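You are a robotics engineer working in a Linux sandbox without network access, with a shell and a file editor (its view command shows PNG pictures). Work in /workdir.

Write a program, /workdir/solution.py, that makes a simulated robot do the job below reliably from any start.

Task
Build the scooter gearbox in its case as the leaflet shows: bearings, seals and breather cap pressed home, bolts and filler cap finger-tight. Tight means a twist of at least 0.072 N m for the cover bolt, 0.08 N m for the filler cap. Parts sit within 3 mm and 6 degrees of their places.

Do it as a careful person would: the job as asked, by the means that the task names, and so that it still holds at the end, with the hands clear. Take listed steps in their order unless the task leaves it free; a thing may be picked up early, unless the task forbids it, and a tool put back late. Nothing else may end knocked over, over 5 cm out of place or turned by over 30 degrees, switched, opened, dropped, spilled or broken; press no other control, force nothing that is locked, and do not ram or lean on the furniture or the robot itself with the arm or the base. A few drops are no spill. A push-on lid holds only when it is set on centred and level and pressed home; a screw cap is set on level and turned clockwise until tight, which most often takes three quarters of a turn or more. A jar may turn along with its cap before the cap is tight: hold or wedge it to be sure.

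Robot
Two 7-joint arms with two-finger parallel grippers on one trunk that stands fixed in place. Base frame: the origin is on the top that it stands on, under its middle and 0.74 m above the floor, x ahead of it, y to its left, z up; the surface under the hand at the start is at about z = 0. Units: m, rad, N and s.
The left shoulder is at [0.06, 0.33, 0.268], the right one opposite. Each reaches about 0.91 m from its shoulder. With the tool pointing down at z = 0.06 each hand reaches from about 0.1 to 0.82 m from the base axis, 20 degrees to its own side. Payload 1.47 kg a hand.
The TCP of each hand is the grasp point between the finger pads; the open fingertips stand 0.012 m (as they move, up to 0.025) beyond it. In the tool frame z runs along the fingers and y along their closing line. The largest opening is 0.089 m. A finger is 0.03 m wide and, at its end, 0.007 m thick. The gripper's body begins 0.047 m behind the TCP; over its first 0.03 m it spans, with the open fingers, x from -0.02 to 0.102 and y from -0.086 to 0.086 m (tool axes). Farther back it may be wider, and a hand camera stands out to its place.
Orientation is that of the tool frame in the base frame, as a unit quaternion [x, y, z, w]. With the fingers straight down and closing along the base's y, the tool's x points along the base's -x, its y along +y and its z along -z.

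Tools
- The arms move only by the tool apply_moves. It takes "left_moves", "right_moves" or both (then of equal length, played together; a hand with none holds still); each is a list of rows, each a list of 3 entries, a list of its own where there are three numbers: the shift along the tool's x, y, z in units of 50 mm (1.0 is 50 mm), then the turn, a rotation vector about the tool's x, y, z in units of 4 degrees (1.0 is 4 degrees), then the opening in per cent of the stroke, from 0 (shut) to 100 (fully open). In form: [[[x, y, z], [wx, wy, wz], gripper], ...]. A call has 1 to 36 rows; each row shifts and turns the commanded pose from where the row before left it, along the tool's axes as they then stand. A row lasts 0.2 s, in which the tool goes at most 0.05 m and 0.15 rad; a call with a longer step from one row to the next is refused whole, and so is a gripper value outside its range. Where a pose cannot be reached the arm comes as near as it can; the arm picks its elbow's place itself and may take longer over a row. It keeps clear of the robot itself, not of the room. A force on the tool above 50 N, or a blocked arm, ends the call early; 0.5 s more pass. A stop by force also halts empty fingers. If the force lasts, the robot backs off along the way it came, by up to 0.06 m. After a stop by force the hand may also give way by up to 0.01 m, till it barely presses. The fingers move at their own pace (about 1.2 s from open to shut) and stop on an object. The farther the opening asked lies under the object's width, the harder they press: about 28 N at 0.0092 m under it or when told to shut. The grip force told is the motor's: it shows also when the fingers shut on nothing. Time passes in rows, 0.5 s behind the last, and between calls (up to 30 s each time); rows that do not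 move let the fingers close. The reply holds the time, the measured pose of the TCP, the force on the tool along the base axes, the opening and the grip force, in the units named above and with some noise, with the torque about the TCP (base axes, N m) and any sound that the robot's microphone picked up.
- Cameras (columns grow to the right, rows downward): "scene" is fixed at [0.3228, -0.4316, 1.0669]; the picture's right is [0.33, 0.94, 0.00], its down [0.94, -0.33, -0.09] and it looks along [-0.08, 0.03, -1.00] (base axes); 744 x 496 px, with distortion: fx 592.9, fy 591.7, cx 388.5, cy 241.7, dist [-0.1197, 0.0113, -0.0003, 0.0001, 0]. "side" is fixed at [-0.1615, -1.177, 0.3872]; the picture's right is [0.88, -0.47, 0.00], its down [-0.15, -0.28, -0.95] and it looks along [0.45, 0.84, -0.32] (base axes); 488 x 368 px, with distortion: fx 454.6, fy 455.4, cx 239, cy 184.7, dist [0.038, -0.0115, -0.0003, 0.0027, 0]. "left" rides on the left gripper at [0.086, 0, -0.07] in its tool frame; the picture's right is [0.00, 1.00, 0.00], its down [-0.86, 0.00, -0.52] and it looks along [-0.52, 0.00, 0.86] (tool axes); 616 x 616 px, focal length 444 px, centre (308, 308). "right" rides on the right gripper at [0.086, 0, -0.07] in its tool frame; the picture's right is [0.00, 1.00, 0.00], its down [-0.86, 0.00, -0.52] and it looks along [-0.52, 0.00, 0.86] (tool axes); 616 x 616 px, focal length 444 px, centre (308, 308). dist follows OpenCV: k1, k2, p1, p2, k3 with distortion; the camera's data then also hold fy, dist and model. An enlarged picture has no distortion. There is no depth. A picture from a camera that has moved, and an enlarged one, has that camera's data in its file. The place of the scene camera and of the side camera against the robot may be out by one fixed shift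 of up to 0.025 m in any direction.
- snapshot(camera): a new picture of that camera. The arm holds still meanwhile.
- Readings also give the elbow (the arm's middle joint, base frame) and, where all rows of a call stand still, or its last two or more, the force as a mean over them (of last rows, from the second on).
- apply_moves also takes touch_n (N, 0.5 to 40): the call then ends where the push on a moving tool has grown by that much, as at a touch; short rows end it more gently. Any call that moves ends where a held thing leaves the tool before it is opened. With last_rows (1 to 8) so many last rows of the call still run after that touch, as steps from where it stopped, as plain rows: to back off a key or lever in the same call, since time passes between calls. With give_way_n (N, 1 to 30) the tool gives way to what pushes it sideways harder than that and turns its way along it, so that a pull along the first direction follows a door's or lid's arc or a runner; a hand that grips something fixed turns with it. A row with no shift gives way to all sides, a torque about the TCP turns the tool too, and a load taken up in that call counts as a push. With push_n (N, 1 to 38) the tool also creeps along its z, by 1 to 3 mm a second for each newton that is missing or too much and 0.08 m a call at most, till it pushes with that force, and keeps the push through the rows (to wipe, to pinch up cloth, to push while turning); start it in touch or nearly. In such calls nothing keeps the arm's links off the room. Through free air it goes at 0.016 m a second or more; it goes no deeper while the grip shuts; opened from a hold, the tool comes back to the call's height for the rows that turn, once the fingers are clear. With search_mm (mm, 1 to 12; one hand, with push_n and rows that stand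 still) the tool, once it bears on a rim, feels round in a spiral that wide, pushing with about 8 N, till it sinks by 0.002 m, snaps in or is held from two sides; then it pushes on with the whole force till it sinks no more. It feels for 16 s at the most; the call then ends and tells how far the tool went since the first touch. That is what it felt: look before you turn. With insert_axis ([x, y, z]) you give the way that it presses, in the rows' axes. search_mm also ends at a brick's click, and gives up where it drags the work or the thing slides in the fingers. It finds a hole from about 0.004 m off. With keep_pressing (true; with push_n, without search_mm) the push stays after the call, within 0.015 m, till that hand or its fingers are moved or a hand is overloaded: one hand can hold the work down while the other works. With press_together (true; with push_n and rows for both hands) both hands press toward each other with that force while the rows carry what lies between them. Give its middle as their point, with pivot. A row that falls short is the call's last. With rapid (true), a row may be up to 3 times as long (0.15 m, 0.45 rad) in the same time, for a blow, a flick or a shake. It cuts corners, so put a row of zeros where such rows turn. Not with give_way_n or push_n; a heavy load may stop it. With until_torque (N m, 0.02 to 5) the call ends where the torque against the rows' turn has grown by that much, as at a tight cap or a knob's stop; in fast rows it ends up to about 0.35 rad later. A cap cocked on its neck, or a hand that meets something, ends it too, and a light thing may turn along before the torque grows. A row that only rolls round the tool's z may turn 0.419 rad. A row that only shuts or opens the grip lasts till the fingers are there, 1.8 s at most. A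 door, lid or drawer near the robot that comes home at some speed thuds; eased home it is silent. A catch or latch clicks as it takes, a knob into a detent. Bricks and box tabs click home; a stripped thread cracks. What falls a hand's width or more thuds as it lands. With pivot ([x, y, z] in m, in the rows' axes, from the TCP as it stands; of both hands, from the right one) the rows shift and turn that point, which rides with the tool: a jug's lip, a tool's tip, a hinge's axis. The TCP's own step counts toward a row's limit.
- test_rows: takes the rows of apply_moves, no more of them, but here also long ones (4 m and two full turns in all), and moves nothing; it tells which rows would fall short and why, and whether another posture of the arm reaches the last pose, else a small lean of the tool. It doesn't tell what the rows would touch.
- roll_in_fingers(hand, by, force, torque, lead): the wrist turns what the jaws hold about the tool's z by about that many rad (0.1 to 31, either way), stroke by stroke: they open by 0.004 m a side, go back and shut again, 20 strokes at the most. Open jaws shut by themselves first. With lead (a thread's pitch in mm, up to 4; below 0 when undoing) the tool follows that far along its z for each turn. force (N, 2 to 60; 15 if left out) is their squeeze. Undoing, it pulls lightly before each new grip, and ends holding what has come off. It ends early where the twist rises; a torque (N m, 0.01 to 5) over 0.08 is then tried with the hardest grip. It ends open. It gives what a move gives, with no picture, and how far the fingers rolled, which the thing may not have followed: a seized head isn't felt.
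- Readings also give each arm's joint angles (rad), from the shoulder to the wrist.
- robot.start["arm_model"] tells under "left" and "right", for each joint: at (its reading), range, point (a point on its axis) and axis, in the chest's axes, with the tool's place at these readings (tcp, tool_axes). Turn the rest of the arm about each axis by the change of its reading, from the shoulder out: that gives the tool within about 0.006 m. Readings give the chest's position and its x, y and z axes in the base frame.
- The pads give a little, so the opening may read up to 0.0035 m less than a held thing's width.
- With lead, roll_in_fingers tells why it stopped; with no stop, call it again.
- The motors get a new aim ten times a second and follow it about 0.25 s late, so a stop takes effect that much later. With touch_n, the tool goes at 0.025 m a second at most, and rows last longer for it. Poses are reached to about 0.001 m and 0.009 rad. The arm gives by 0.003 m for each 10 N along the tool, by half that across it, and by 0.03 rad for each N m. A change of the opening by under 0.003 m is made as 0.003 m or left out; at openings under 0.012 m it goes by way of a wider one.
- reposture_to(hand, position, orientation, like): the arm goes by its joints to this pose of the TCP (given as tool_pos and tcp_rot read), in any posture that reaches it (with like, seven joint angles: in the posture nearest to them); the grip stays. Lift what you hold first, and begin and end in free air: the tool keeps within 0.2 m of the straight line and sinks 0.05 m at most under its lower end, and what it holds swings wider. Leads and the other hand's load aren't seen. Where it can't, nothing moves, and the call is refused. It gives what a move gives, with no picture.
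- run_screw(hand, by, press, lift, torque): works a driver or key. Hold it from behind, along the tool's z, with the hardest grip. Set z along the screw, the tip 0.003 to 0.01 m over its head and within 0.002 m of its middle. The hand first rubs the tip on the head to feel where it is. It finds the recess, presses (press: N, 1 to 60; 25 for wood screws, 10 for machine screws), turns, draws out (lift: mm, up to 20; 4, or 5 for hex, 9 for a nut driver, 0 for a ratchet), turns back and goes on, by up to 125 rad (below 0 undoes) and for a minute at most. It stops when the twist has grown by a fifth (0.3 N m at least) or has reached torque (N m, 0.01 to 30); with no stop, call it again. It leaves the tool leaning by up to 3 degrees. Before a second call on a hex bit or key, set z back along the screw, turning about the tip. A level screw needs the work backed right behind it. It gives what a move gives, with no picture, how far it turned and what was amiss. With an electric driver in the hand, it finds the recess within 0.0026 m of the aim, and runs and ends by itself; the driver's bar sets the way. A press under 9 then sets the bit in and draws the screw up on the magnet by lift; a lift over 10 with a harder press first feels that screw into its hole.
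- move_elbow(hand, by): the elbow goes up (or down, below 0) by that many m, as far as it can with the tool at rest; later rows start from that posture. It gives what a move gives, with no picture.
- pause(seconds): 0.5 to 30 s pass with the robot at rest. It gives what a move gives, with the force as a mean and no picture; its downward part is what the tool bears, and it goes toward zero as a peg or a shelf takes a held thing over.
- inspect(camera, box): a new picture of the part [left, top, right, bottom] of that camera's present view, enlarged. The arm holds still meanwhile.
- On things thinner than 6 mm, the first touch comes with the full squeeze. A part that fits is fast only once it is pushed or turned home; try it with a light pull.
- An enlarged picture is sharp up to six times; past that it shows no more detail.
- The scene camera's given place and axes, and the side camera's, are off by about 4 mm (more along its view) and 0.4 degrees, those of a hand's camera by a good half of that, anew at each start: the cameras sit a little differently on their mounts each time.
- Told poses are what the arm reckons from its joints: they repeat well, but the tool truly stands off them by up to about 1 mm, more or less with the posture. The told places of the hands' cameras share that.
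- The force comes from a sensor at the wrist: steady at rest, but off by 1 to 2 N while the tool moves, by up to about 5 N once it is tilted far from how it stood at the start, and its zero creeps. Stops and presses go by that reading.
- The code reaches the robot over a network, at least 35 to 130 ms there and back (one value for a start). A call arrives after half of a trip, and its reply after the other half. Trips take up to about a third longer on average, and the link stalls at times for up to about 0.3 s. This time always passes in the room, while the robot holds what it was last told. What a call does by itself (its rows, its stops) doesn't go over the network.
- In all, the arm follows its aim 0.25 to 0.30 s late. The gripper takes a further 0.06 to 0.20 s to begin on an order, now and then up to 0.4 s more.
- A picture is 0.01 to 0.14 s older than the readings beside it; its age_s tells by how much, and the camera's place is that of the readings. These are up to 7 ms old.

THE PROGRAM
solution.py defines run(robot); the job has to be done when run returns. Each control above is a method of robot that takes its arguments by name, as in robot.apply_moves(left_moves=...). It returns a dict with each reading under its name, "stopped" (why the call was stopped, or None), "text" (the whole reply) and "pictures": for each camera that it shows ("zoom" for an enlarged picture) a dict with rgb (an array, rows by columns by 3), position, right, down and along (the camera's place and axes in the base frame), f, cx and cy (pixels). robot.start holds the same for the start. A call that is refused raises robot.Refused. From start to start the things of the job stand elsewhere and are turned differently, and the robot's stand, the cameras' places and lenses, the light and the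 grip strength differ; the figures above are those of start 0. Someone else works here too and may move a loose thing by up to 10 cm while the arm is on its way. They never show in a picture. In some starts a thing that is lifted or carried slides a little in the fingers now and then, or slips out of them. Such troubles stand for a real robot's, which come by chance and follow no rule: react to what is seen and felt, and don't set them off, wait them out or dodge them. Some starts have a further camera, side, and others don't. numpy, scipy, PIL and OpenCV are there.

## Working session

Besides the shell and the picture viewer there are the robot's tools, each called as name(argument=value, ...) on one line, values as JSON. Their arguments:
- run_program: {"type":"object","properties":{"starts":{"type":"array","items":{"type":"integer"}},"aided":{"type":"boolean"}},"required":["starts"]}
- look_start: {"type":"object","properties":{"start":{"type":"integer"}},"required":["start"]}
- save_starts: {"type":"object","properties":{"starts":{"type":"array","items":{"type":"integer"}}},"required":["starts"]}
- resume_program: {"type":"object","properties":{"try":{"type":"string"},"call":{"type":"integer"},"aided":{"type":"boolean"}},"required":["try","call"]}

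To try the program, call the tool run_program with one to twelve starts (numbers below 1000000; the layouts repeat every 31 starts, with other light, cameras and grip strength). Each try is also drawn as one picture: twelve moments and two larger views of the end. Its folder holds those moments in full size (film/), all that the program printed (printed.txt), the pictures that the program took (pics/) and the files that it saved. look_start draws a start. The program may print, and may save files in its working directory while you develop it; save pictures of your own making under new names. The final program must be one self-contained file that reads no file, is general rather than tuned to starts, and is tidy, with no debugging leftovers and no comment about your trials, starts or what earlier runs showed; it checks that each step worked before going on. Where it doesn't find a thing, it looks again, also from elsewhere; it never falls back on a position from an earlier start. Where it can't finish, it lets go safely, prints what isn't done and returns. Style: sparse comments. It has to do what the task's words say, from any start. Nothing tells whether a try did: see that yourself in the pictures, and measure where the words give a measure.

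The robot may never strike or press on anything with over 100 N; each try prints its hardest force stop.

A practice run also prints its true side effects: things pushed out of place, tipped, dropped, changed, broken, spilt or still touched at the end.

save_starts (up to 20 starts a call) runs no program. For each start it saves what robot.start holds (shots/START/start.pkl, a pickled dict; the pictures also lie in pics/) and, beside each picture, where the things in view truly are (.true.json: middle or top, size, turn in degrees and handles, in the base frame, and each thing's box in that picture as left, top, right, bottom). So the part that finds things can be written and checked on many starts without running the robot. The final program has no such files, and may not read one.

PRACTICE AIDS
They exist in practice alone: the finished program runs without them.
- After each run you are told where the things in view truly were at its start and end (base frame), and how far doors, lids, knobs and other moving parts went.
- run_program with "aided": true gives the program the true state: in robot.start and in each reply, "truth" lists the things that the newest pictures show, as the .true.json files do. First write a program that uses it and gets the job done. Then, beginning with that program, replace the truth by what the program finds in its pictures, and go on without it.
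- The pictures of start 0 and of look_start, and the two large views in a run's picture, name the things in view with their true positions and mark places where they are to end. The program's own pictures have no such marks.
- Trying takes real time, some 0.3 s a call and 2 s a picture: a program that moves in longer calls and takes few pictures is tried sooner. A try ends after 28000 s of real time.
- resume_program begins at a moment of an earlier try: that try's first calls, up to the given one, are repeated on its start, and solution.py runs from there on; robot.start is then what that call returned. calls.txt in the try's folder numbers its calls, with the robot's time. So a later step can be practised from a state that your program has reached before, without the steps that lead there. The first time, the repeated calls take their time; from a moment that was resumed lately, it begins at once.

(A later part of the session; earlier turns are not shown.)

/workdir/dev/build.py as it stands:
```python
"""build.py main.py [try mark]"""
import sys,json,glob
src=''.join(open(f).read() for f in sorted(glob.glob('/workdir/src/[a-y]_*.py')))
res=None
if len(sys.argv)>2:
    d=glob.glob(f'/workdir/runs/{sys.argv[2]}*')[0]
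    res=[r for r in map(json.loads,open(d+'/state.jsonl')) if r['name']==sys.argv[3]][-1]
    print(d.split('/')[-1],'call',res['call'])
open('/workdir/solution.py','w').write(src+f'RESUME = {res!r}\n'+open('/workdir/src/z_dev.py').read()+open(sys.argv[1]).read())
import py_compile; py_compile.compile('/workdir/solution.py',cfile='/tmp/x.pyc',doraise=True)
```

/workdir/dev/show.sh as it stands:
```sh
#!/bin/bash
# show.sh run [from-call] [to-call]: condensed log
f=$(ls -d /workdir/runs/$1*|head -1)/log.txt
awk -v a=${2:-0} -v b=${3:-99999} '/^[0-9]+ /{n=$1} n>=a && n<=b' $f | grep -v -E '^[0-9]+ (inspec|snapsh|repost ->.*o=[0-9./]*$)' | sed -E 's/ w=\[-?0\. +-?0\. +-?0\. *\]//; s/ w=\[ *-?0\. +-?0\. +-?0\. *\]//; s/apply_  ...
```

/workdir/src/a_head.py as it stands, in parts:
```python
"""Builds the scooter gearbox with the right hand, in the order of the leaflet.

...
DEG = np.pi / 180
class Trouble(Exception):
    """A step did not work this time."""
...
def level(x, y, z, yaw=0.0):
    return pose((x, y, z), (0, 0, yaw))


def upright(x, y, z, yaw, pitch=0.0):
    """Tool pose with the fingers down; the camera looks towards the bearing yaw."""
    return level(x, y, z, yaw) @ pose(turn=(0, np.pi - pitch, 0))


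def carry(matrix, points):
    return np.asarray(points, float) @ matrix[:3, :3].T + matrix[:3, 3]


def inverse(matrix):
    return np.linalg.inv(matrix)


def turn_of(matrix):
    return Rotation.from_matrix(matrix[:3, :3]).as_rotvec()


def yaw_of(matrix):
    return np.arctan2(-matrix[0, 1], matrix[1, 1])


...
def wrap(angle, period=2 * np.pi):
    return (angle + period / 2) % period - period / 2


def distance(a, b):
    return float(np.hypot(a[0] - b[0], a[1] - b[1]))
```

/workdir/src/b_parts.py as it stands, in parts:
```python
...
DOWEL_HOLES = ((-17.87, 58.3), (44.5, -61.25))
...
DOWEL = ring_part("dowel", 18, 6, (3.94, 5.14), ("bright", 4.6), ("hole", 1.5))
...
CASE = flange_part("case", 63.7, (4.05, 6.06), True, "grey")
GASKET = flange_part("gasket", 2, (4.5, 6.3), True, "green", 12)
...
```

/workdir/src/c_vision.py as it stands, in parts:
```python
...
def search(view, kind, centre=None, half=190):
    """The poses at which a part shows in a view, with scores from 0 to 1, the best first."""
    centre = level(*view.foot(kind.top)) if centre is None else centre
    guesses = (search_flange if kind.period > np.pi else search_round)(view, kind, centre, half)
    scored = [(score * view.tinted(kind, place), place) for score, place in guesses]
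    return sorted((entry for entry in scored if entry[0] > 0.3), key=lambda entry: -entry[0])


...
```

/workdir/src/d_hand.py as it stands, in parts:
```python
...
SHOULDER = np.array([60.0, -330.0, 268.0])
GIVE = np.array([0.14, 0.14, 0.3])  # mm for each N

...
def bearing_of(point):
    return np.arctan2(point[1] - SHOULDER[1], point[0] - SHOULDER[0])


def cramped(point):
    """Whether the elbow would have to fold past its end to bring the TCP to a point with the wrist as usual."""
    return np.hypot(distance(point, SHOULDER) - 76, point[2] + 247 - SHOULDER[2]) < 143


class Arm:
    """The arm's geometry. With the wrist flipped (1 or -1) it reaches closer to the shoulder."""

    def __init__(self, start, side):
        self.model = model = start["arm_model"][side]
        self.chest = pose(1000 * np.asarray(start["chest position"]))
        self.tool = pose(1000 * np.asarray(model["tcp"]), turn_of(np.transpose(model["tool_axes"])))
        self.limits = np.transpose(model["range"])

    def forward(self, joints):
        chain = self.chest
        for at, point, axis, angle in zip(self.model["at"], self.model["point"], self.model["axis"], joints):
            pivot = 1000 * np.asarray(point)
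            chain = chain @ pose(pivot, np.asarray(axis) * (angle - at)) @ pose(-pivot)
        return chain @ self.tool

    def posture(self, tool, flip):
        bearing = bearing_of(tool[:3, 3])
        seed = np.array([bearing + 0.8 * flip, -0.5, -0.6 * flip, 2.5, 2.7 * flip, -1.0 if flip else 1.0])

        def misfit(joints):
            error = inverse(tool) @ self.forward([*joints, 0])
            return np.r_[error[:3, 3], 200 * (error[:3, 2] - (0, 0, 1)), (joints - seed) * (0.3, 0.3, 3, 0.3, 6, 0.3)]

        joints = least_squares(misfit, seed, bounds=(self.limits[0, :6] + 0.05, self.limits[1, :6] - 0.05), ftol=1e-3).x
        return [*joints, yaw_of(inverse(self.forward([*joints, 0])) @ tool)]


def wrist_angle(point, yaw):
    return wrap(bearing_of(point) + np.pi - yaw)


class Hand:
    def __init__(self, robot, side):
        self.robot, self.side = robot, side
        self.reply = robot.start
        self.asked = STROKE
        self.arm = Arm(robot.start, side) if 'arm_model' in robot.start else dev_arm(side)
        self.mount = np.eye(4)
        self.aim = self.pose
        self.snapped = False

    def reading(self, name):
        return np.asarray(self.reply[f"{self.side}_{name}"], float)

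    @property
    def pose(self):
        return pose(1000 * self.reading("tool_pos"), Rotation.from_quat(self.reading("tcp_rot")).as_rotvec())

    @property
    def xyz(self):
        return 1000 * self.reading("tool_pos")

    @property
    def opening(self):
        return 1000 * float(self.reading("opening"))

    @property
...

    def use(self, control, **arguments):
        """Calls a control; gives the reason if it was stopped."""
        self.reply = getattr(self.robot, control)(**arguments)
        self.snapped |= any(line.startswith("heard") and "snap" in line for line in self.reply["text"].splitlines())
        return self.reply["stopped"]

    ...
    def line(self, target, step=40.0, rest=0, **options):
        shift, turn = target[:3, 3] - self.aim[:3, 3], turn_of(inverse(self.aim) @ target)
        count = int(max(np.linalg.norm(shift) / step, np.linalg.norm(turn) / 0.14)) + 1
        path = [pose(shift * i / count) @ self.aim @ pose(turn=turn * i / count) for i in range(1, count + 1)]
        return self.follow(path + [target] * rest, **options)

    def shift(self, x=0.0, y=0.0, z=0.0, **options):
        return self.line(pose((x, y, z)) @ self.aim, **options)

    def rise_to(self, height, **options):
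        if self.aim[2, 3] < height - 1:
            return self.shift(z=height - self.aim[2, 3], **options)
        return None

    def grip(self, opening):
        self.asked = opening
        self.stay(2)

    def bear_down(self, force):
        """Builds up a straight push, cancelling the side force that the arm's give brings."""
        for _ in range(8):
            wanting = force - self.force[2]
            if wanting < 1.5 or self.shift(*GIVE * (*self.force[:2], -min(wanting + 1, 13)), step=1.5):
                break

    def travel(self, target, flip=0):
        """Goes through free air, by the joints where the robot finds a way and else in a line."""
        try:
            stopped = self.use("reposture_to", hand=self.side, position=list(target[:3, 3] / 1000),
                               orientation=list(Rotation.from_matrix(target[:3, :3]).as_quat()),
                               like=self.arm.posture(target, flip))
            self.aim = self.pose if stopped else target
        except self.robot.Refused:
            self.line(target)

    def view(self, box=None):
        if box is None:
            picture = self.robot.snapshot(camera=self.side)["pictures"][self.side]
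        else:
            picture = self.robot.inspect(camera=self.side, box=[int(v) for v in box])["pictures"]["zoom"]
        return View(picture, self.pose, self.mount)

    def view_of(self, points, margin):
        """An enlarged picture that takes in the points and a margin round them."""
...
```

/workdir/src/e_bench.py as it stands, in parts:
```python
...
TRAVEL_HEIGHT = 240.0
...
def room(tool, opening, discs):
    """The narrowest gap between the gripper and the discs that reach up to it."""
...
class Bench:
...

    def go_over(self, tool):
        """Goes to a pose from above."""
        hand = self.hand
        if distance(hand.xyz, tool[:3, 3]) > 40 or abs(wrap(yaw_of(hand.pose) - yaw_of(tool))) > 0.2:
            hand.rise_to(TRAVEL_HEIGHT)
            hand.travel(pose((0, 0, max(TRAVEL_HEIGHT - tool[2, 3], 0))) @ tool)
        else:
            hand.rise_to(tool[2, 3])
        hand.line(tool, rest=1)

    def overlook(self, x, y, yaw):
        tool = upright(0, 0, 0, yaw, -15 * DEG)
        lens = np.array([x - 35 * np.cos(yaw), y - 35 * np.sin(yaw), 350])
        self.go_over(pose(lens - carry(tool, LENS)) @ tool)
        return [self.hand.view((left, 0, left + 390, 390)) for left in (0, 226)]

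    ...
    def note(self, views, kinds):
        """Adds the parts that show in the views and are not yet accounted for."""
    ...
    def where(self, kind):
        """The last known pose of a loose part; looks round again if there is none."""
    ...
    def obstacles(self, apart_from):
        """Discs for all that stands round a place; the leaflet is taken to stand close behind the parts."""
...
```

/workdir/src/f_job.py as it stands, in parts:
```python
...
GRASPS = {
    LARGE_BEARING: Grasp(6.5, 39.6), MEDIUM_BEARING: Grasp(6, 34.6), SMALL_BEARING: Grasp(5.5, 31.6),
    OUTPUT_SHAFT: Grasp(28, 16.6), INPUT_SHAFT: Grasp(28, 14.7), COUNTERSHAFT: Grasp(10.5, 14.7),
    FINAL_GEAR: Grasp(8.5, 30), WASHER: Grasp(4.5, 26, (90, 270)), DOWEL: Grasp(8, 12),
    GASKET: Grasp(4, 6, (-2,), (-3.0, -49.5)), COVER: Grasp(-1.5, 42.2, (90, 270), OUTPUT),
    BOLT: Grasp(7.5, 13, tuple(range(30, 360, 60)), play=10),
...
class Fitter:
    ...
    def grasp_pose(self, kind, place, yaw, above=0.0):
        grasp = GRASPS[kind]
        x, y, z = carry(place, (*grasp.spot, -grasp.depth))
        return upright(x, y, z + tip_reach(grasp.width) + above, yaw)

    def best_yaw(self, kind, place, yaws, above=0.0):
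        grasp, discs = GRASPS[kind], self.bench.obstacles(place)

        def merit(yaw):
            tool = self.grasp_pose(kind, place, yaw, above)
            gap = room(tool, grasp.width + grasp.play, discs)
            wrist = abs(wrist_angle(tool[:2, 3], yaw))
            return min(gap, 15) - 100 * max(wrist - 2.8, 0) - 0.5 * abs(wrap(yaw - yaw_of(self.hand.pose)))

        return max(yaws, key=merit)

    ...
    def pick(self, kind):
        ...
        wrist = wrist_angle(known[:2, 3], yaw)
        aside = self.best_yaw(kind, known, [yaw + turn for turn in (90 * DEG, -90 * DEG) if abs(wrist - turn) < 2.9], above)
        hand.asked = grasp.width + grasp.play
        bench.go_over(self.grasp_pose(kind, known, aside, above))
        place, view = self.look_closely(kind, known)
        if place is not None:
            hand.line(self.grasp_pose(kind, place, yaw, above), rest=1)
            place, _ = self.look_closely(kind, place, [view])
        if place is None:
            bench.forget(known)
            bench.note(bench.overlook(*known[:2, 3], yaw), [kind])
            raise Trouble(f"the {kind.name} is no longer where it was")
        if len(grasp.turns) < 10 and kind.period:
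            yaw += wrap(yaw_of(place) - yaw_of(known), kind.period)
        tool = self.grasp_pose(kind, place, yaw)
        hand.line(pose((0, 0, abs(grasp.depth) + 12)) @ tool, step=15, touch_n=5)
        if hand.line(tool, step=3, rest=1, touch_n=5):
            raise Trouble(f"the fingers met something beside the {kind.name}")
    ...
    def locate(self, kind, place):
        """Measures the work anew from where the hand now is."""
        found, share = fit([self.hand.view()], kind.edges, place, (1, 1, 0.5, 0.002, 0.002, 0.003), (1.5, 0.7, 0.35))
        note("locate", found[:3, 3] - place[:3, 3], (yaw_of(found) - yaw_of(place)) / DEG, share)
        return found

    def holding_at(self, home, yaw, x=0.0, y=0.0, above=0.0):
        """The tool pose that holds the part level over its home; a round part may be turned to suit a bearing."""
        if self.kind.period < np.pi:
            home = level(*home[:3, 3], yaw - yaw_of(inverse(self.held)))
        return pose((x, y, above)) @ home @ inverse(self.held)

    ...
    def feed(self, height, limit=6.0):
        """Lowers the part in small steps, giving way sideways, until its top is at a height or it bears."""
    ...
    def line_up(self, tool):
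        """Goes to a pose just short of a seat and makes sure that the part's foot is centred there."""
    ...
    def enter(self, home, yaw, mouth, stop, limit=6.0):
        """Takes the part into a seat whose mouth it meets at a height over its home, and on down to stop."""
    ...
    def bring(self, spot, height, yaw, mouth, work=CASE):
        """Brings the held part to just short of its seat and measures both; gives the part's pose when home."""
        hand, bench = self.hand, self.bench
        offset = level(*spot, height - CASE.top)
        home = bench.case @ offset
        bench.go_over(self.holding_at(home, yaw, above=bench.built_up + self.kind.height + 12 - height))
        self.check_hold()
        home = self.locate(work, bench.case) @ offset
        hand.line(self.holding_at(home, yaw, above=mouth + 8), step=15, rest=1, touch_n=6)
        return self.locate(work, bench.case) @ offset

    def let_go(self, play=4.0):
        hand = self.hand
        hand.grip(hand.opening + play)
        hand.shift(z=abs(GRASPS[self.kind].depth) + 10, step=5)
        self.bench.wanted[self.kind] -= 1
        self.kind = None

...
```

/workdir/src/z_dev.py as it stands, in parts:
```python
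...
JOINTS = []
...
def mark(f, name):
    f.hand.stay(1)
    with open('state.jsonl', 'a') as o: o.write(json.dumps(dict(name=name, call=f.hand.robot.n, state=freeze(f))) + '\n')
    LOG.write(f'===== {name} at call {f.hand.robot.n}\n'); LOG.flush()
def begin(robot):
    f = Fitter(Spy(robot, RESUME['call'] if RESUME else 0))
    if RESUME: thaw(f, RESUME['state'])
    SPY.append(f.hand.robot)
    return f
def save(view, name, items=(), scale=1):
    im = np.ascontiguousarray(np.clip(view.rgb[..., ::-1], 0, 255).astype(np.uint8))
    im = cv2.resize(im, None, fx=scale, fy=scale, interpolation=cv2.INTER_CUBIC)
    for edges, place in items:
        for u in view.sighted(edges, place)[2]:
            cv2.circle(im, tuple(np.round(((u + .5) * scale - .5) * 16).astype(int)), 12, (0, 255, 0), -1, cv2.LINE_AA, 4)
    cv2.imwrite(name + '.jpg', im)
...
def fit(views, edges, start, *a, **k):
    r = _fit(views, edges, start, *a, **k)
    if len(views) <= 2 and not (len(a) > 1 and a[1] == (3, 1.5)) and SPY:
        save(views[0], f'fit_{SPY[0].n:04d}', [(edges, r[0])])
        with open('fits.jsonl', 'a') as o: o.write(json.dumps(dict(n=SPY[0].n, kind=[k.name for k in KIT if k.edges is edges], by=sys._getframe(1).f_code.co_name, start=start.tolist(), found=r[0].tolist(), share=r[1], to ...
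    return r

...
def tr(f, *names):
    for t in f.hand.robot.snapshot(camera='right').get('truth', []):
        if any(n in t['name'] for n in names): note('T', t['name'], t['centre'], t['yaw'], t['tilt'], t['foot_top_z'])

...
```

```bash
cd /workdir && sed -E 's/ +/ /g; s/the arm would meet the robot.s body/BODY/g; s/right hand//g' runs/017_start0/log.txt | cut -c1-170 | grep -v '^[0-9]'
```

```text
 0 (205, -342, 98) -180 every row is in reach
 0 (205, -342, 98) -150 every row is in reach
 0 (205, -342, 98) -120 every row is in reach
 0 (205, -342, 98) -90 every row is in reach
 0 (205, -342, 98) -60 every row is in reach
 0 (205, -342, 98) -30  would fall short: row 6 (row 6: BODY; short by 0.045 m and 0.0 rad; no clear posture reaches the last pose from here; it does with the tool turned
 0 (205, -342, 98) 0  would fall short: row 4, 5, 6 (row 4: BODY; short by 0.01 m and 0.0 rad; no clear posture reaches the last pose from here; it does with the tool tur
 0 (205, -342, 98) 30  would fall short: row 5, 6 (row 5: BODY; short by 0.044 m and 0.0 rad; no clear posture reaches the last pose from here; it does with the tool turn
 0 (205, -342, 98) 60 every row is in reach
 0 (205, -342, 98) 90 every row is in reach
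 0 (205, -342, 98) 120 every row is in reach
 0 (205, -342, 98) 150 every row is in reach
 0 (65, -482, 29) -180  would fall short: row 6 (row 6: joint 2, 4 at its end (1 is at the shoulder); short by 0.053 m and 0.0 rad; another posture of the arm reaches the
 0 (65, -482, 29) -150  would fall short: row 6 (row 6: joint 2, 4 at its end (1 is at the shoulder); short by 0.053 m and 0.0 rad; another posture of the arm reaches the
 0 (65, -482, 29) -120  would fall short: row 6 (row 6: joint 2, 4 at its end (1 is at the shoulder); short by 0.053 m and 0.0 rad; another posture of the arm reaches the
 0 (65, -482, 29) -90  would fall short: row 6 (row 6: joint 2, 4 at its end (1 is at the shoulder); short by 0.053 m and 0.0 rad; another posture of the arm reaches the 
 0 (65, -482, 29) -60  would fall short: row 6 (row 6: joint 2, 4 at its end (1 is at the shoulder); short by 0.053 m and 0.0 rad; another posture of the arm reaches the 
 0 (65, -482, 29) -30  would fall short: row 6 (row 6: BODY; short by 0.091 m and 0.0 rad; no clear posture reaches the last pose from here; it does with the tool turned 
 0 (65, -482, 29) 0  would fall short: row 4, 5, 6 (row 4: BODY; short by 0.008 m and 0.0 rad; no clear posture reaches the last pose from here; it does with the tool tur
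 0 (65, -482, 29) 30  would fall short: row 5, 6 (row 5: BODY; short by 0.053 m and 0.0 rad; another posture of the arm reaches the last pose)
 0 (65, -482, 29) 60  would fall short: row 6 (row 6: joint 2, 4 at its end (1 is at the shoulder); short by 0.053 m and 0.0 rad; another posture of the arm reaches the l
 0 (65, -482, 29) 90  would fall short: row 6 (row 6: joint 2, 4 at its end (1 is at the shoulder); short by 0.053 m and 0.0 rad; another posture of the arm reaches the l
 0 (65, -482, 29) 120  would fall short: row 6 (row 6: joint 2, 4 at its end (1 is at the shoulder); short by 0.053 m and 0.0 rad; another posture of the arm reaches the 
 0 (65, -482, 29) 150  would fall short: row 6 (row 6: joint 2, 4 at its end (1 is at the shoulder); short by 0.053 m and 0.0 rad; another posture of the arm reaches the 
 0 (240, -372, 46) -180 every row is in reach
 0 (240, -372, 46) -150 every row is in reach
 0 (240, -372, 46) -120 every row is in reach
 0 (240, -372, 46) -90 every row is in reach
 0 (240, -372, 46) -60 every row is in reach
 0 (240, -372, 46) -30 every row is in reach
 0 (240, -372, 46) 0  would fall short: row 6 (row 6: BODY; short by 0.05 m and 0.0 rad; another posture of the arm reaches the last pose)
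 0 (240, -372, 46) 30  would fall short: row 6 (row 6: joint 4, 7 at its end (1 is at the shoulder); short by 0.028 m and 0.0 rad; another posture of the arm reaches the 
 0 (240, -372, 46) 60 every row is in reach
 0 (240, -372, 46) 90 every row is in reach
 0 (240, -372, 46) 120 every row is in reach
 0 (240, -372, 46) 150 every row is in reach
 1 (205, -342, 98) -180 every row is in reach
 1 (205, -342, 98) -150 every row is in reach
 1 (205, -342, 98) -120 every row is in reach
 1 (205, -342, 98) -90 every row is in reach
 1 (205, -342, 98) -60 every row is in reach
 1 (205, -342, 98) -30  would fall short: row 6 (row 6: BODY; short by 0.047 m and 0.0 rad; no clear posture reaches the last pose from here; it does with the tool turned
 1 (205, -342, 98) 0  would fall short: row 4, 5, 6 (row 4: BODY; short by 0.016 m and 0.0 rad; no clear posture reaches the last pose from here; it does with the tool tu
 1 (205, -342, 98) 30  would fall short: row 5, 6 (row 5: BODY; short by 0.057 m and 0.0 rad; no clear posture reaches the last pose from here; it does with the tool turn
 1 (205, -342, 98) 60 every row is in reach
 1 (205, -342, 98) 90 every row is in reach
 1 (205, -342, 98) 120 every row is in reach
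 1 (205, -342, 98) 150 every row is in reach
 1 (65, -482, 29) -180 every row is in reach
 1 (65, -482, 29) -150  would fall short: row 2, 3 (row 2: joint 5, 7 at its end (1 is at the shoulder); short by 0.001 m and 0.75 rad; another posture of the arm reaches
 1 (65, -482, 29) -120  would fall short: row 2, 3 (row 2: joint 5, 7 at its end (1 is at the shoulder); short by 0.001 m and 0.227 rad; another posture of the arm reache
 1 (65, -482, 29) -90 every row is in reach
 1 (65, -482, 29) -60 every row is in reach
 1 (65, -482, 29) -30  would fall short: row 5, 6 (row 5: BODY; short by 0.057 m and 0.0 rad; no clear posture reaches the last pose from here; it does with the tool turn
 1 (65, -482, 29) 0  would fall short: row 4, 5, 6 (row 4: BODY; short by 0.006 m and 0.0 rad; no clear posture reaches the last pose from here; it does with the tool tur
 1 (65, -482, 29) 30  would fall short: row 5, 6 (row 5: BODY; short by 0.055 m and 0.0 rad; another posture of the arm reaches the last pose)
 1 (65, -482, 29) 60 every row is in reach
 1 (65, -482, 29) 90 every row is in reach
 1 (65, -482, 29) 120 every row is in reach
 1 (65, -482, 29) 150 every row is in reach
 1 (240, -372, 46) -180 every row is in reach
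 1 (240, -372, 46) -150 every row is in reach
 1 (240, -372, 46) -120 every row is in reach
 1 (240, -372, 46) -90 every row is in reach
 1 (240, -372, 46) -60 every row is in reach
 1 (240, -372, 46) -30 every row is in reach
 1 (240, -372, 46) 0 every row is in reach
 1 (240, -372, 46) 30 every row is in reach
 1 (240, -372, 46) 60 every row is in reach
 1 (240, -372, 46) 90 every row is in reach
 1 (240, -372, 46) 120 every row is in reach
 1 (240, -372, 46) 150 every row is in reach
 ['stopped', 'text', 'every row is in reach', 'pictures']
```

```bash
cd /workdir && python - <<'E'
s=open('src/d_hand.py').read()
a=s.index('def cramped'); b=s.index('class Hand:')
new='''def cramped(point):
    """Whether the elbow would have to fold past its end for the TCP to reach a point, unless the wrist is flipped."""
    return bool(np.hypot(distance(point, SHOULDER) - 76, point[2] + 247 - SHOULDER[2]) < 143)


def wrist_angle(point, yaw, flipped):
    return wrap(bearing_of(point) + (0.75 if flipped else np.pi) - yaw)


def off_the_base(tool):
    """A pose moved out from the arm's base so far that the hand can turn freely."""
    out = tool[:2, 3] - SHOULDER[:2]
    return pose((*out * max(215 / np.linalg.norm(out) - 1, 0), 0)) @ tool


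class Arm:
    def __init__(self, start, side):
        self.model = model = start["arm_model"][side]
        self.chest = pose(1000 * np.asarray(start["chest position"]))
        self.tool = pose(1000 * np.asarray(model["tcp"]), turn_of(np.transpose(model["tool_axes"])))
        self.limits = np.transpose(model["range"])[:, :6] + [[0.05], [-0.05]]

    def forward(self, joints):
        chain = self.chest
        for at, point, axis, angle in zip(self.model["at"], self.model["point"], self.model["axis"], joints):
            pivot = 1000 * np.asarray(point)
            chain = chain @ pose(pivot, np.asarray(axis) * (angle - at)) @ pose(-pivot)
        return chain @ self.tool

    def posture(self, tool, flipped):
        """Joint angles for a tool pose, with the elbow up."""
        seed = np.array([0.8, -0.5, -0.6, 2.5, 2.7, -1] if flipped else [0, -0.5, 0, 2.5, 0, 1])
        seed[0] += bearing_of(tool[:3, 3])

        def misfit(joints):
            error = inverse(tool) @ self.forward([*joints, 0])
            return np.r_[error[:3, 3], 200 * (error[:3, 2] - (0, 0, 1)), (joints - seed) * (0.3, 0.3, 3, 0.3, 6, 0.3)]

        joints = least_squares(misfit, seed, bounds=self.limits, ftol=1e-3).x
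        return np.r_[joints, yaw_of(inverse(self.forward([*joints, 0])) @ tool)]


'''
s=s[:a]+new+s[b:]
a=s.index('    def travel('); b=s.index('    def view(self')
new='''    def swing(self, target, flipped):
        """Goes through free air by the joints, in stages if the robot finds no way in one."""
        for stages in (1, 4, 8):
            try:
                way = np.linspace(self.reading("joint angles"), self.arm.posture(target, flipped), stages + 1)[1:]
                for tool, joints in zip([*map(self.arm.forward, way[:-1]), target], way):
                    stopped = self.use("reposture_to", hand=self.side, position=list(tool[:3, 3] / 1000),
                                       orientation=list(Rotation.from_matrix(tool[:3, :3]).as_quat()), like=list(joints))
                    self.aim = self.pose if stopped else tool
                    if stopped:
                        raise Trouble("the arm met something on its way")
                return
            except self.robot.Refused:
                continue
        self.line(target)

    def travel(self, target, flipped=False):
        if distance(self.xyz, SHOULDER) < 210:
            self.line(off_the_base(self.aim))
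        if flipped != self.flipped:
            self.swing(FLIPPING_PLACE, self.flipped)
            self.swing(FLIPPING_PLACE, flipped)
        self.swing(off_the_base(target), flipped)
        if distance(target[:3, 3], SHOULDER) < 215:
            self.line(target)

'''
s=s[:a]+new+s[b:]
s=s.replace('''    def use(self, control''','''    @property
    def flipped(self):
        return bool(abs(self.reading("joint angles")[4]) > np.pi / 2)

    def use(self, control''')
s=s.replace("GIVE = np","FLIPPING_PLACE = upright(260, -430, 250, 90 * DEG)\nGIVE = np")
open('src/d_hand.py','w').write(s)

s=open('src/e_bench.py').read()
a=s.index('    def go_over('); b=s.index('    def overlook(')
new='''    def go_over(self, tool, flipped=False):
        """Goes to a pose from above."""
        hand = self.hand
        turn = wrap(yaw_of(hand.pose) - yaw_of(tool))
        if distance(hand.xyz, tool[:3, 3]) > 40 or abs(turn) > 0.2 or flipped != hand.flipped:
            hand.rise_to(TRAVEL_HEIGHT)
            hand.travel(pose((0, 0, max(TRAVEL_HEIGHT - tool[2, 3], 0))) @ tool, flipped)
        else:
            hand.rise_to(tool[2, 3])
        hand.line(tool, rest=1)

'''
s=s[:a]+new+s[b:]
open('src/e_bench.py','w').write(s)

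s=open('src/f_job.py').read()
a=s.index('    def best_yaw('); b=s.index("        if place is None:\n            bench.forget")
new='''    def best_yaw(self, kind, place):
        grasp, discs = GRASPS[kind], self.bench.obstacles(place)

        def merit(yaw):
            tool = self.grasp_pose(kind, place, yaw)
            gap = room(tool, grasp.width + grasp.play, discs)
            wrist = abs(wrist_angle(tool[:2, 3], yaw, cramped(tool[:3, 3])))
            return min(gap, 15) - 100 * max(wrist - 2.6, 0) - 0.5 * wrist

        return max(yaw_of(place) + np.array(grasp.turns) * DEG, key=merit)

    def look_closely(self, kind, place):
        """The part's pose as seen from just above it, or None."""
        view = self.hand.view_of(carry(place, ((0, 0, 0), (0, 0, -kind.height))), kind.radius + 14)
        for _, guess in search(view, kind, place, 14)[:1]:
            found, share = fit([view], kind.edges, guess, (2, 2, 0.1, 0.004, 0.004, 0.1 if kind.period else 1e-3))
            note("look", kind.name, found[:3, 3] - place[:3, 3], found[2, 3] - kind.top, share)
            if share > 0.4:
                return found
        return None

    def pick(self, kind):
        hand, bench, grasp = self.hand, self.bench, GRASPS[kind]
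        known = bench.where(kind)
        above = grasp.depth + (45 if kind.radius < 50 else 110)
        yaw = self.best_yaw(kind, known)
        hand.asked = grasp.width + grasp.play
        bench.go_over(self.grasp_pose(kind, known, yaw, above), cramped(self.grasp_pose(kind, known, yaw)[:3, 3]))
        place = self.look_closely(kind, known)
'''
s=s[:a]+new+s[b:]
s=s.replace("above=bench.built_up + self.kind.height + 12 - height))","above=bench.built_up + self.kind.height + 12 - height),\n                      cramped(self.holding_at(home, yaw)[:3, 3]))")
open('src/f_job.py','w').write(s)
E
dev/show.sh 015_start0 498 600 | cut -c1-200 | tail -22
cat > dev/m5.py <<'E'
def run(robot):
    f = begin(robot); hand, bench = f.hand, f.bench
    yaw = yaw_of(bench.case) + 285 * DEG
    home = f.locate(CASE, bench.case) @ level(*DOWEL_HOLES[0], 73 - CASE.top)
    f.enter(home, yaw, 8.7, 0, 10)
    tr(f, 'dowel')
    f.let_go(6)
    hand.grip(0)
    hand.line(upright(*home[:2, 3], 73 + 24.2 + 2, yaw), step=1.5, touch_n=4)
    for force in (10, 15, 20, 25, 30, 35, 40, 45):
        hand.bear_down(force)
        note('press', hand.tips, hand.force)
        tr(f, 'dowel')
    hand.shift(z=40, step=5)
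    tr(f, 'dowel')
    mark(f, 'dowel 1')
    f.pick(DOWEL)
    yaw = yaw_of(bench.case) + 105 * DEG
    home = f.bring(DOWEL_HOLES[1], 73, yaw, 9)
    f.enter(home, yaw, 8.7, 0, 10)
    tr(f, 'dowel')
    f.let_go(6)
    hand.grip(0)
    hand.line(upright(*home[:2, 3], 73 + 24.2 + 2, yaw), step=1.5, touch_n=4)
    for force in (10, 15, 20, 25, 30, 35, 40, 45):
        hand.bear_down(force)
        note('press', hand.tips, hand.force)
        tr(f, 'dowel')
    hand.shift(z=40, step=5)
    tr(f, 'dowel')
    mark(f, 'dowel 2')
    f.pick(GASKET)
    mark(f, 'gasket picked')
    hand.rise_to(140)
    save(hand.view(), 'gasket_held', [(GASKET.edges, hand.pose @ f.held)])
    tr(f, 'gasket')
    hand.robot.snapshot(camera='scene')
E
python dev/build.py dev/m5.py 015_start0 'dowel above'
```

```text
 lined [ 0.01 0.55 -0.05]
521 r1 d=[-0. -0. -3.] g=0.0 -> t=617 p=[ 297.7 -413. 103.8] yaw=-165.3 tilt=[-0.2 -0.1] F=[-0.6 -0.1 0. ] T=[ 0.01 -0.1 -0.02] o=12.0/28
522 r2 d=[0. 0. 3.] g=0.0 touch_n=6 -> t=618 p=[ 297.8 -412.9 100.1] yaw=-165.3 tilt=[-0.3 -0. ] F=[-0.3 -0.2 0.4] T=[ 0.01 -0.06 -0.01] o=12.0/28
 lined [ 0.01 0.45 -0.45]
523 r1 d=[0. 0. 1.3] g=0.0 -> t=619 p=[ 297.9 -413. 99.1] yaw=-165.3 tilt=[-0.2 -0.1] F=[-0.6 0.3 0.4] T=[-0.06 -0.1 -0.01] o=12.0/28
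524 r1 d=[0. 0. 1.3] g=0.0 -> t=620 p=[ 297.6 -412.7 98.1] yaw=-165.3 tilt=[-0.2 -0.1] F=[-0.2 0.1 -0.2] T=[-0.04 -0.08 0. ] o=12.0/28
525 r1 d=[0. 0. 1.3] g=0.0 -> t=621 p=[ 297.6 -412.7 98.1] yaw=-165.3 tilt=[-0.2 -0.1] F=[-1.6 0.3 2.7] T=[-0.01 -0.06 0. ] o=12.0/28
526 r1 d=[-0.2 -0.2 1.3] g=0.0 -> t=622 p=[ 297.8 -412.9 97.7] yaw=-165.3 tilt=[-0.3 -0. ] F=[-2.7 0.7 5.6] T=[0.03 0.01 0. ] o=12.0/28
527 r1 d=[-0.4 -0.3 1.3] g=0.0 -> t=622 p=[ 297.8 -413.1 97.1] yaw=-165.3 tilt=[-0.2 -0.1] F=[-2. 0.4 6.1] T=[ 0.02 -0.03 0. ] o=12.0/28
528 r1 d=[-0.3 -0.2 1.3] g=0.0 -> t=623 p=[ 297.8 -413.1 96.5] yaw=-165.3 tilt=[-0.2 -0.1] F=[-2.8 0.8 9.2] T=[ 0.02 0.03 -0.01] o=12.0/28
529 r1 d=[-0.4 -0.3 1.3] g=0.0 -> t=624 p=[ 297.7 -413.1 95.9] yaw=-165.3 tilt=[-0.1 -0.2] F=[-1.6 0.4 10.2] T=[ 0.01 -0.02 -0.01] o=12.0/28
530 r1 d=[-0.2 -0.2 1.3] g=0.0 -> t=625 p=[ 297.7 -413.1 95.5] yaw=-165.3 tilt=[-0.1 -0.2] F=[-2.7 0.9 12.7] T=[0. 0. 0.] o=12.0/28
531 r1 d=[-0.4 -0.3 1.3] g=0.0 -> t=626 p=[ 297.8 -413. 95.2] yaw=-165.3 tilt=[-0.1 -0.2] F=[-3.9 1.2 15.2] T=[ 0.02 0.03 -0.01] o=12.0/28
532 r1 d=[-0.6 -0.5 1.3] g=0.0 -> t=627 p=[ 297.7 -413. 95.1] yaw=-165.3 tilt=[ 0.1 -0.2] F=[-2.4 0.6 15.2] T=[ 0.02 -0.02 -0.01] o=12.0/29
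533 r1 d=[-0.4 -0.3 1.3] g=0.0 -> t=627 p=[ 297.6 -413. 94.7] yaw=-165.3 tilt=[ 0.3 -0.3] F=[-1.9 0.4 16.8] T=[ 0.01 -0.06 -0.01] o=12.0/28
 fed 4.85 [-1.6 0.6 16.4]
 T hollow dowel [0.298, -0.413, 0.069] 36.00 0 [0.06, 0.078]
 T hollow dowel [0.203, -0.604, 0.009] -57.00 0 [0.0, 0.018]
535 r2 d=[0. 0. 0.] g=18.0 -> t=629 p=[ 297.6 -412.8 94.6] yaw=-165.3 tilt=[ 0.3 -0.3] F=[-0.6 -0.1 0.4] T=[ 0. -0.1 -0.01] o=17.7/0
536 r4 d=[ 0.1 0.1 -18. ] g=18.0 -> t=631 p=[ 294.6 -411.9 104.2] yaw=-165.3 tilt=[-0.1 -0.2] F=[-0.5 -0.2 0.4] T=[ 0.01 -0.08 -0.01] o=17.7/0
 T hollow dowel [0.298, -0.413, 0.069] 36.00 0 [0.06, 0.078]
 T hollow dowel [0.203, -0.604, 0.009] -57.00 0 [0.0, 0.018]
015_start0 call 517
```

resume_program(try="015_start0", call=517)

```text
start 0: the program crashed; ended at 781 s after 192 calls; force stops 0; side effects: gb dowel0 is still touched; picture: runs/018_start0/film.png
truly, at the start (base frame, m): input shaft middle [0.417, -0.317, 0.047], turned -87.0 degrees; countershaft middle [0.422, -0.402, 0.032], turned -87.0 degrees; output shaft middle [0.427, -0.487, 0.052], turned -87.0 degrees; final gear middle [0.273, -0.648, 0.011], turned -94.0 degrees; thrust washer middle [0.386, -0.597, 0.015], turned -106.0 degrees; hollow dowel middle [0.116, -0.6, 0.009], turned -68.0 degrees; hollow dowel middle [0.203, -0.604, 0.009], turned -57.0 degrees; case gasket middle [0.375, -0.154, 0.013], turned -97.0 degrees; gearbox cover middle [0.176, -0.138, 0.009], turned -68.0 degrees; small ball bearing middle [0.156, -0.641, 0.005], turned -98.0 degrees; medium ball bearing middle [0.157, -0.718, 0.006], turned -82.0 degrees; large ball bearing middle [0.07, -0.696, 0.006], turned -77.0 degrees; cover bolt middle [0.448, -0.548, 0.018],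 turned -88.0 degrees; cover bolt middle [0.45, -0.584, 0.018], turned -88.0 degrees; cover bolt middle [0.451, -0.62, 0.018], turned -88.0 degrees; cover bolt middle [0.452, -0.656, 0.018], turned -88.0 degrees
truly, at the end (base frame, m): input shaft middle [0.24, -0.373, 0.059], turned 94.0 degrees; countershaft middle [0.24, -0.423, 0.045], turned 91.0 degrees; output shaft middle [0.24, -0.477, 0.066], turned -87.0 degrees; final gear middle [0.24, -0.477, 0.054], turned -90.0 degrees; thrust washer middle [0.24, -0.423, 0.059], turned -83.0 degrees; hollow dowel middle [0.297, -0.411, 0.077], turned 30.0 degrees; hollow dowel middle [0.203, -0.604, 0.009], turned -57.0 degrees; case gasket middle [0.375, -0.154, 0.013], turned -97.0 degrees; gearbox cover middle [0.176, -0.138, 0.009], turned -68.0 degrees; small ball bearing middle [0.24, -0.373, 0.021], turned 162.0 degrees; medium ball bearing middle [0.24, -0.423, 0.022], turned 103.0 degrees; large ball bearing middle [0.24, -0.477, 0.022], turned -77.0 degrees; cover bolt middle [0.448, -0.548, 0.018], turned -88.0 degrees; cover bolt middle [0.45, -0.584, 0.018], turned -88.0 degrees; cover bolt middle [0.451, -0.62, 0.018], turned -88.0 degrees; cover bolt middle [0.452, -0.656, 0.018], turned -88.0 degrees
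Traceback (most recent call last):
  File "solution.py", line 1049, in run
    f.enter(home, yaw, 8.7, 0, 10)
    ~~~~~~~^^^^^^^^^^^^^^^^^^^^^^^
  File "solution.py", line 924, in enter
    raise Trouble(f"the {self.kind.name} does not go into its seat")
<run_path>.Trouble: the dowel does not go into its seat
```

```bash
cd /workdir && dev/show.sh 018 | grep -v -E '^[0-9]+ r[0-9]+ ' | grep -v '0.203, -0.604' | cut -c1-160
```

```text
 locate [-0.53 0.15 -0.42] -0.10 0.58
 lined [-0.16 0.22 -0.11]
 fed 6.19 [-1.6 0.4 10.1]
 hold [ 0.47 -0.23 16.99] [ 0.15 0.03 17.56] [ 0.69 0.03 16.99] [-5.17 -1.47] 1.00
 lined [-0.03 0.83 -0.3 ]
 lined [-0.16 0.64 -0.1 ]
 lined [-0.26 0.54 0.1 ]
 lined [0.14 0.54 0. ]
 fed 9.10 [-3.2 -0.2 12.9]
 hold [ 0.69 0.03 16.99] [ 0.5 0.15 17.01] [ 0.52 0.15 17. ] [-5.18 0.52] 1.00
 lined [-0.39 0.44 -0.1 ]
 lined [-0.7 0.3 -0.6]
 lined [-0.77 0.1 -0.79]
 lined [-0.67 0.6 -0.39]
 fed 8.30 [-0.2 3.4 10.8]
 hold [ 0.52 0.15 17. ] [ 1.05 -0.37 16.83] [ 0.93 -0.37 16.96] [0.01 0.76] 1.00
 lined [-0.73 0.42 -0.58]
 lined [-0.63 0.52 -0.08]
 lined [-0.93 0.82 -0.08]
 lined [-0.83 0.52 -0.38]
 fed 5.62 [-1.8 0.4 11.7]
 hold [ 0.93 -0.37 16.96] [ 0.01 -0.15 17.43] [ 0.46 -0.15 16.96] [-6.04 -1.02] 1.00
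 lined [-0.31 0.03 -0.53]
 fed 6.16 [-1.8 0. 10.3]
 hold [ 0.46 -0.15 16.96] [-0.4 -0.32 17.35] [-0.08 -0.32 17.02] [-9.97 -1.34] 1.00
 lined [-0.47 0.69 0.03]
 lined [-0.97 0.69 -0.07]
 lined [-0.94 0.68 -0.46]
 lined [-0.47 0.79 0.03]
 fed 6.33 [-2.8 1.8 12.4]
 hold [-0.08 -0.32 17.02] [-0.4 -0.23 17.85] [ 0.49 -0.23 16.92] [-16.44 -0.85] 0.98
 lined [-0.98 0.74 0.33]
 lined [-0.51 0.45 0.12]
 lined [-0.31 0.35 0.62]
 lined [-0.61 0.45 0.62]
 fed 8.93 [-2.2 -0.1 10.8]
 hold [ 0.49 -0.23 16.92] [-0.28 0.15 17.39] [ 0.06 0.15 17.04] [-16.38 -0.31] 1.00
 lined [-1.1 0.63 0.94]
 lined [-0.51 0.5 1.34]
 lined [-0.71 0.6 1.44]
 lined [-0.71 0.6 0.64]
 fed 9.04 [-2.7 0.1 11.4]
 hold [ 0.06 0.15 17.04] [-0.53 -0.07 17.4 ] [-0.3 -0.07 17.15] [-16.3 -0.13] 0.98
 lined [-0.65 0.42 2.22]
 lined [-0.65 0.62 2.12]
 lined [-0.75 0.42 2.02]
 lined [-0.35 0.62 2.22]
 fed 9.12 [-2.5 1. 13.5]
 hold [-0.3 -0.07 17.15] [-0.18 -0.27 17.32] [ 0.1 -0.27 17.04] [-15.17 -0.61] 1.00
 lined [-0.62 0.1 -0.26]
 lined [ 0.18 -0.1 0.44]
 fed 8.85 [-2. 1. 12.2]
 hold [ 0.1 -0.27 17.04] [-0.3 -0.14 16.76] [-0.8 -0.14 17.28] [-12.24 -0.05] 1.00
 lined [-0.15 -0.57 -0.42]
 lined [-0.55 -0.67 0.28]
 lined [-0.55 -0.57 -0.02]
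 lined [-1.05 -0.57 -0.32]
 fed 8.68 [-4.1 0.3 13.5]
 hold [-0.8 -0.14 17.28] [-0.47 0.05 17.1 ] [-0.6 0.05 17.23] [-12.23 0.18] 1.00
 lined [-0.23 0.07 -0.43]
 fed 8.68 [-3.5 0.1 10.6]
 hold [-0.6 0.05 17.23] [-0.38 0.01 17.02] [-0.58 0.01 17.23] [-12.26 0.14] 1.00
 lined [-0.41 -0.33 0.38]
 lined [-0.21 -0.23 -0.32]
 fed 8.88 [-2.5 0.4 10.7]
 hold [-0.58 0.01 17.23] [-0.38 -0.22 17.07] [-0.51 -0.22 17.22] [-12.37 0.23] 1.00
```

```bash
cd /workdir && python - <<'E'
s=open('src/d_hand.py').read()
s=s.replace('''    def swing(self''','''    def ease(self):
        """Takes the strain off the tool without moving it."""
        if np.linalg.norm(self.aim[:3, 3] - self.xyz) > 1.2:
            self.line(pose(self.xyz - self.aim[:3, 3]) @ self.aim, step=3)

    def swing(self''')
open('src/d_hand.py','w').write(s)
s=open('src/f_job.py').read()
s=s.replace("        hand.grip(hand.opening + play)\n","        hand.ease()\n        hand.grip(hand.opening + play)\n")
open('src/f_job.py','w').write(s)
s=open('dev/m5.py').read()
s=s.replace("f.enter(home, yaw, 8.7, 0, 10)","f.line_up(f.holding_at(home, yaw, above=10.7)); f.feed(73, 12)")
s=s.replace("    mark(f, 'dowel 1')","    mark(f, 'dowel 1'); JOINTS.append(1)")
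open('dev/m5.py','w').write(s)
E
python dev/build.py dev/m5.py 015_start0 'dowel above'
```

```text
015_start0 call 517
```

resume_program(try="015_start0", call=517)

```text
start 0: the program ran to its end; ended at 740 s after 123 calls; force stops 0; side effects: gb gasket is still touched; picture: runs/019_start0/film.png
truly, at the start (base frame, m): input shaft middle [0.417, -0.317, 0.047], turned -87.0 degrees; countershaft middle [0.422, -0.402, 0.032], turned -87.0 degrees; output shaft middle [0.427, -0.487, 0.052], turned -87.0 degrees; final gear middle [0.273, -0.648, 0.011], turned -94.0 degrees; thrust washer middle [0.386, -0.597, 0.015], turned -106.0 degrees; hollow dowel middle [0.116, -0.6, 0.009], turned -68.0 degrees; hollow dowel middle [0.203, -0.604, 0.009], turned -57.0 degrees; case gasket middle [0.375, -0.154, 0.013], turned -97.0 degrees; gearbox cover middle [0.176, -0.138, 0.009], turned -68.0 degrees; small ball bearing middle [0.156, -0.641, 0.005], turned -98.0 degrees; medium ball bearing middle [0.157, -0.718, 0.006], turned -82.0 degrees; large ball bearing middle [0.07, -0.696, 0.006], turned -77.0 degrees; cover bolt middle [0.448, -0.548, 0.018], turned -88.0 degrees; cover bolt middle [0.45, -0.584, 0.018], turned -88.0 degrees; cover bolt middle [0.451, -0.62, 0.018], turned -88.0 degrees; cover bolt middle [0.452, -0.656, 0.018], turned -88.0 degrees
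truly, at the end (base frame, m): input shaft middle [0.24, -0.373, 0.059], turned 94.0 degrees; countershaft middle [0.24, -0.423, 0.045], turned 91.0 degrees; output shaft middle [0.24, -0.477, 0.066], turned -87.0 degrees; final gear middle [0.24, -0.477, 0.054], turned -90.0 degrees; thrust washer middle [0.24, -0.423, 0.059], turned -83.0 degrees; hollow dowel middle [0.298, -0.413, 0.065], turned 36.0 degrees; hollow dowel middle [0.177, -0.475, 0.07], turned -165.0 degrees; case gasket middle [0.376, -0.153, 0.12], turned -95.0 degrees; gearbox cover middle [0.176, -0.138, 0.009], turned -68.0 degrees; small ball bearing middle [0.24, -0.373, 0.021], turned 162.0 degrees; cover bolt middle [0.448, -0.548, 0.018], turned -88.0 degrees; cover bolt middle [0.45, -0.584, 0.018], turned -88.0 degrees; cover bolt middle [0.451, -0.62, 0.018], turned -88.0 degrees; cover bolt middle [0.452, -0.656, 0.018], turned -88.0 degrees; small oil seal middle [0.389, -0.675, 0.005], turned -103.0 degrees; large oil seal middle [0.391, -0.748, 0.005], turned -85.0 degrees
```

```bash
cd /workdir && dev/show.sh 019 | grep -v -E '^[0-9]+ r[0-9]+ ' | grep -v '0.203, -0.604' | cut -c1-160
```

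```text
 locate [-0.53 0.19 -0.4 ] -0.08 0.59
 lined [-0.05 0.06 -0.02]
 fed 5.71 [-2.6 0.4 12.4]
 press 78.60 [-3.5 0.9 9.6]
 press 78.50 [-3.5 0.8 13.6]
 press 77.30 [-4.8 1.6 18.9]
 press 75.80 [-4.2 1.5 24.9]
 press 73.60 [-2.8 1.1 28.6]
 press 73.50 [-4.8 2.1 33.7]
 press 73.50 [-4.7 4.1 40. ]
 press 73.40 [-7.6 3. 44.6]
===== dowel 1 at call 560
562 repost -> t=653 p=[ 204.3 -605.1 240.5] yaw=119.8 tilt=[0. 0.3] F=[-0.7 0.3 0.2] T=[-0.06 -0.12 -0.02] o=24.0/0 q=[-1.05 -0.56 -0.03 2.52 -0.01 1.19 -0.02]
 look dowel [-1.87 0.83 -0.09] -0.09 1.00
 ref [-0.07 -0.09 -0.46] [-0.1 -0.07] 1.00
 grip 12.00 [-0.05 -0.11 0.04]
571 repost -> t=666 p=[ 260. -429.1 249.6] yaw=90.2 tilt=[0.1 0.1] F=[-0.5 -0.3 -0.1] T=[ 0.04 -0.1 -0.01] o=12.0/28 q=[-0.47 -0.93 0. 2.69 0. 1.38 1.1 ]
572 reposture_to REFUSED it found no way there; nothing moved
573 repost -> t=668 p=[ 441.8 -397. 391.8] yaw=111.1 tilt=[43.3 16.8] F=[-0.2 -0.7 -2.1] T=[ 0.15 -0.26 0.06] o=12.0/28 q=[-0.18 -0.84 -0.19 2.61 0.69 0.72 0.47
574 repost -> t=669 p=[ 480.5 -514.7 451.5] yaw=108.4 tilt=[55.8 -2.7] F=[ 0. -0.7 -2.5] T=[ 0. -0.36 0.09] o=12.0/27 q=[ 0.12 -0.75 -0.38 2.52 1.36 0.06 -0.16]
575 reposture_to REFUSED it found no way there; nothing moved
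576 repost -> t=671 p=[ 473.3 -543.3 430.6] yaw=98.3 tilt=[54.5 -9.8] F=[ 0.6 0.1 -2.4] T=[-0.06 -0.31 -0.03] o=12.0/28 q=[ 0.18 -0.73 -0.43 2.5 1.5 -0.1 -0.28]
577 repost -> t=672 p=[ 457.7 -562.6 398.1] yaw=89.5 tilt=[ 51.5 -15.6] F=[ 0.1 0.8 -3.5] T=[-0.14 -0.37 -0.04] o=12.0/28 q=[ 0.26 -0.71 -0.48 2.49 1.66 -0.27 -
578 repost -> t=673 p=[ 436.7 -569.5 360.1] yaw=83.3 tilt=[ 46.7 -19.3] F=[ 0.3 -0.7 -1.5] T=[-0.02 -0.17 0.04] o=12.0/28 q=[ 0.34 -0.69 -0.54 2.45 1.88 -0.44 -
579 repost -> t=674 p=[ 408.3 -562.3 320.5] yaw=80.6 tilt=[ 40.1 -20.6] F=[ 0.2 -0.7 -1.2] T=[ 0. -0.1 0.04] o=12.0/28 q=[ 0.41 -0.67 -0.58 2.44 2.04 -0.6 -0.78
580 repost -> t=675 p=[ 375.3 -542. 284.7] yaw=79.3 tilt=[ 31.7 -18.8] F=[ 0.6 -0.8 -1.4] T=[ 0.01 -0.05 0.03] o=12.0/28 q=[ 0.48 -0.64 -0.62 2.41 2.22 -0.76 -0
581 repost -> t=676 p=[ 338.8 -511.1 259.9] yaw=80.9 tilt=[ 21.9 -14.6] F=[-0.3 -0.5 -0.4] T=[ 0.05 -0.05 0.02] o=12.0/28 q=[ 0.56 -0.61 -0.67 2.38 2.39 -0.93 -
582 repost -> t=677 p=[ 299.1 -471.8 247.9] yaw=84.0 tilt=[11.4 -7.8] F=[ 0.1 -0.8 -0.2] T=[ 0.12 -0.01 0.01] o=12.0/28 q=[ 0.63 -0.6 -0.72 2.37 2.56 -1.1 -1.26
583 repost -> t=678 p=[ 259.9 -429.7 250.4] yaw=90.1 tilt=[-0.2 -0.2] F=[-0.3 -0.4 0.1] T=[ 0.05 -0.06 -0.01] o=12.0/28 q=[ 0.71 -0.57 -0.77 2.34 2.73 -1.26 -1.
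584 repost -> t=680 p=[ 195.7 -496.4 240.1] yaw=15.1 tilt=[0.5 0.1] F=[-0.3 -0.1 0.1] T=[ 0.01 -0.07 -0.01] o=12.0/28 q=[ 0.25 -0.6 -0.74 2.4 2.73 -1.23 -0.52]
 hold [-0.07 -0.08 16.79] [ 0. 0.02 17.01] [ 0.21 0.02 16.79] [-0.19 -0.32] 1.00
 locate [ 0.6 -0.38 0.51] 0.02 0.74
 locate [ 0.19 -0.08 0.82] 0.07 0.59
 lined [ 0.48 -0.42 0.07]
 lined [-0.02 -0.32 0.17]
 fed 9.31 [-2. 1.9 12.3]
 press 79.90 [-2.1 -0.3 8.8]
 press 79.80 [-2.1 -1. 14.3]
 press 79.70 [-3.3 -0.1 20.3]
 press 79.70 [-3.6 0.5 23.6]
 press 79.60 [-3.5 1.6 31.9]
 press 79.50 [-3.8 2. 34.7]
 press 79.50 [-2.9 3.3 43.7]
 press 79.50 [-2.9 3.3 43.7]
===== dowel 2 at call 623
626 repost -> t=716 p=[ 260.5 -430.4 250. ] yaw=89.9 tilt=[-0.2 -0.2] F=[-0.4 -0.4 0.3] T=[ 0.05 -0.08 -0.01] o=18.0/0 q=[ 0.7 -0.57 -0.77 2.34 2.73 -1.26 -1.42
627 repost -> t=723 p=[ 259.6 -430.2 250.1] yaw=90.0 tilt=[-0.2 0. ] F=[-0.2 0. -0.1] T=[-0.01 -0.04 -0.02] o=18.0/0 q=[-0.46 -0.93 -0. 2.69 -0. 1.38 1.11]
628 repost -> t=726 p=[ 331.2 -143.3 240.2] yaw=-98.5 tilt=[ 0.2 -0. ] F=[0. 0.2 0.2] T=[-0.03 -0.01 -0.02] o=18.0/0 q=[ 0.57 -0.49 0.03 2.47 0.01 1.16 -0.83]
 look gasket [-2.67 -1.44 3.24] -1.28 0.78
 ref [-0.3 -0.14 -0.03] [-0.05 0.09] 0.61
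 grip 6.30 [ 0.11 0.1 -0.2 ]
===== gasket picked at call 636
```

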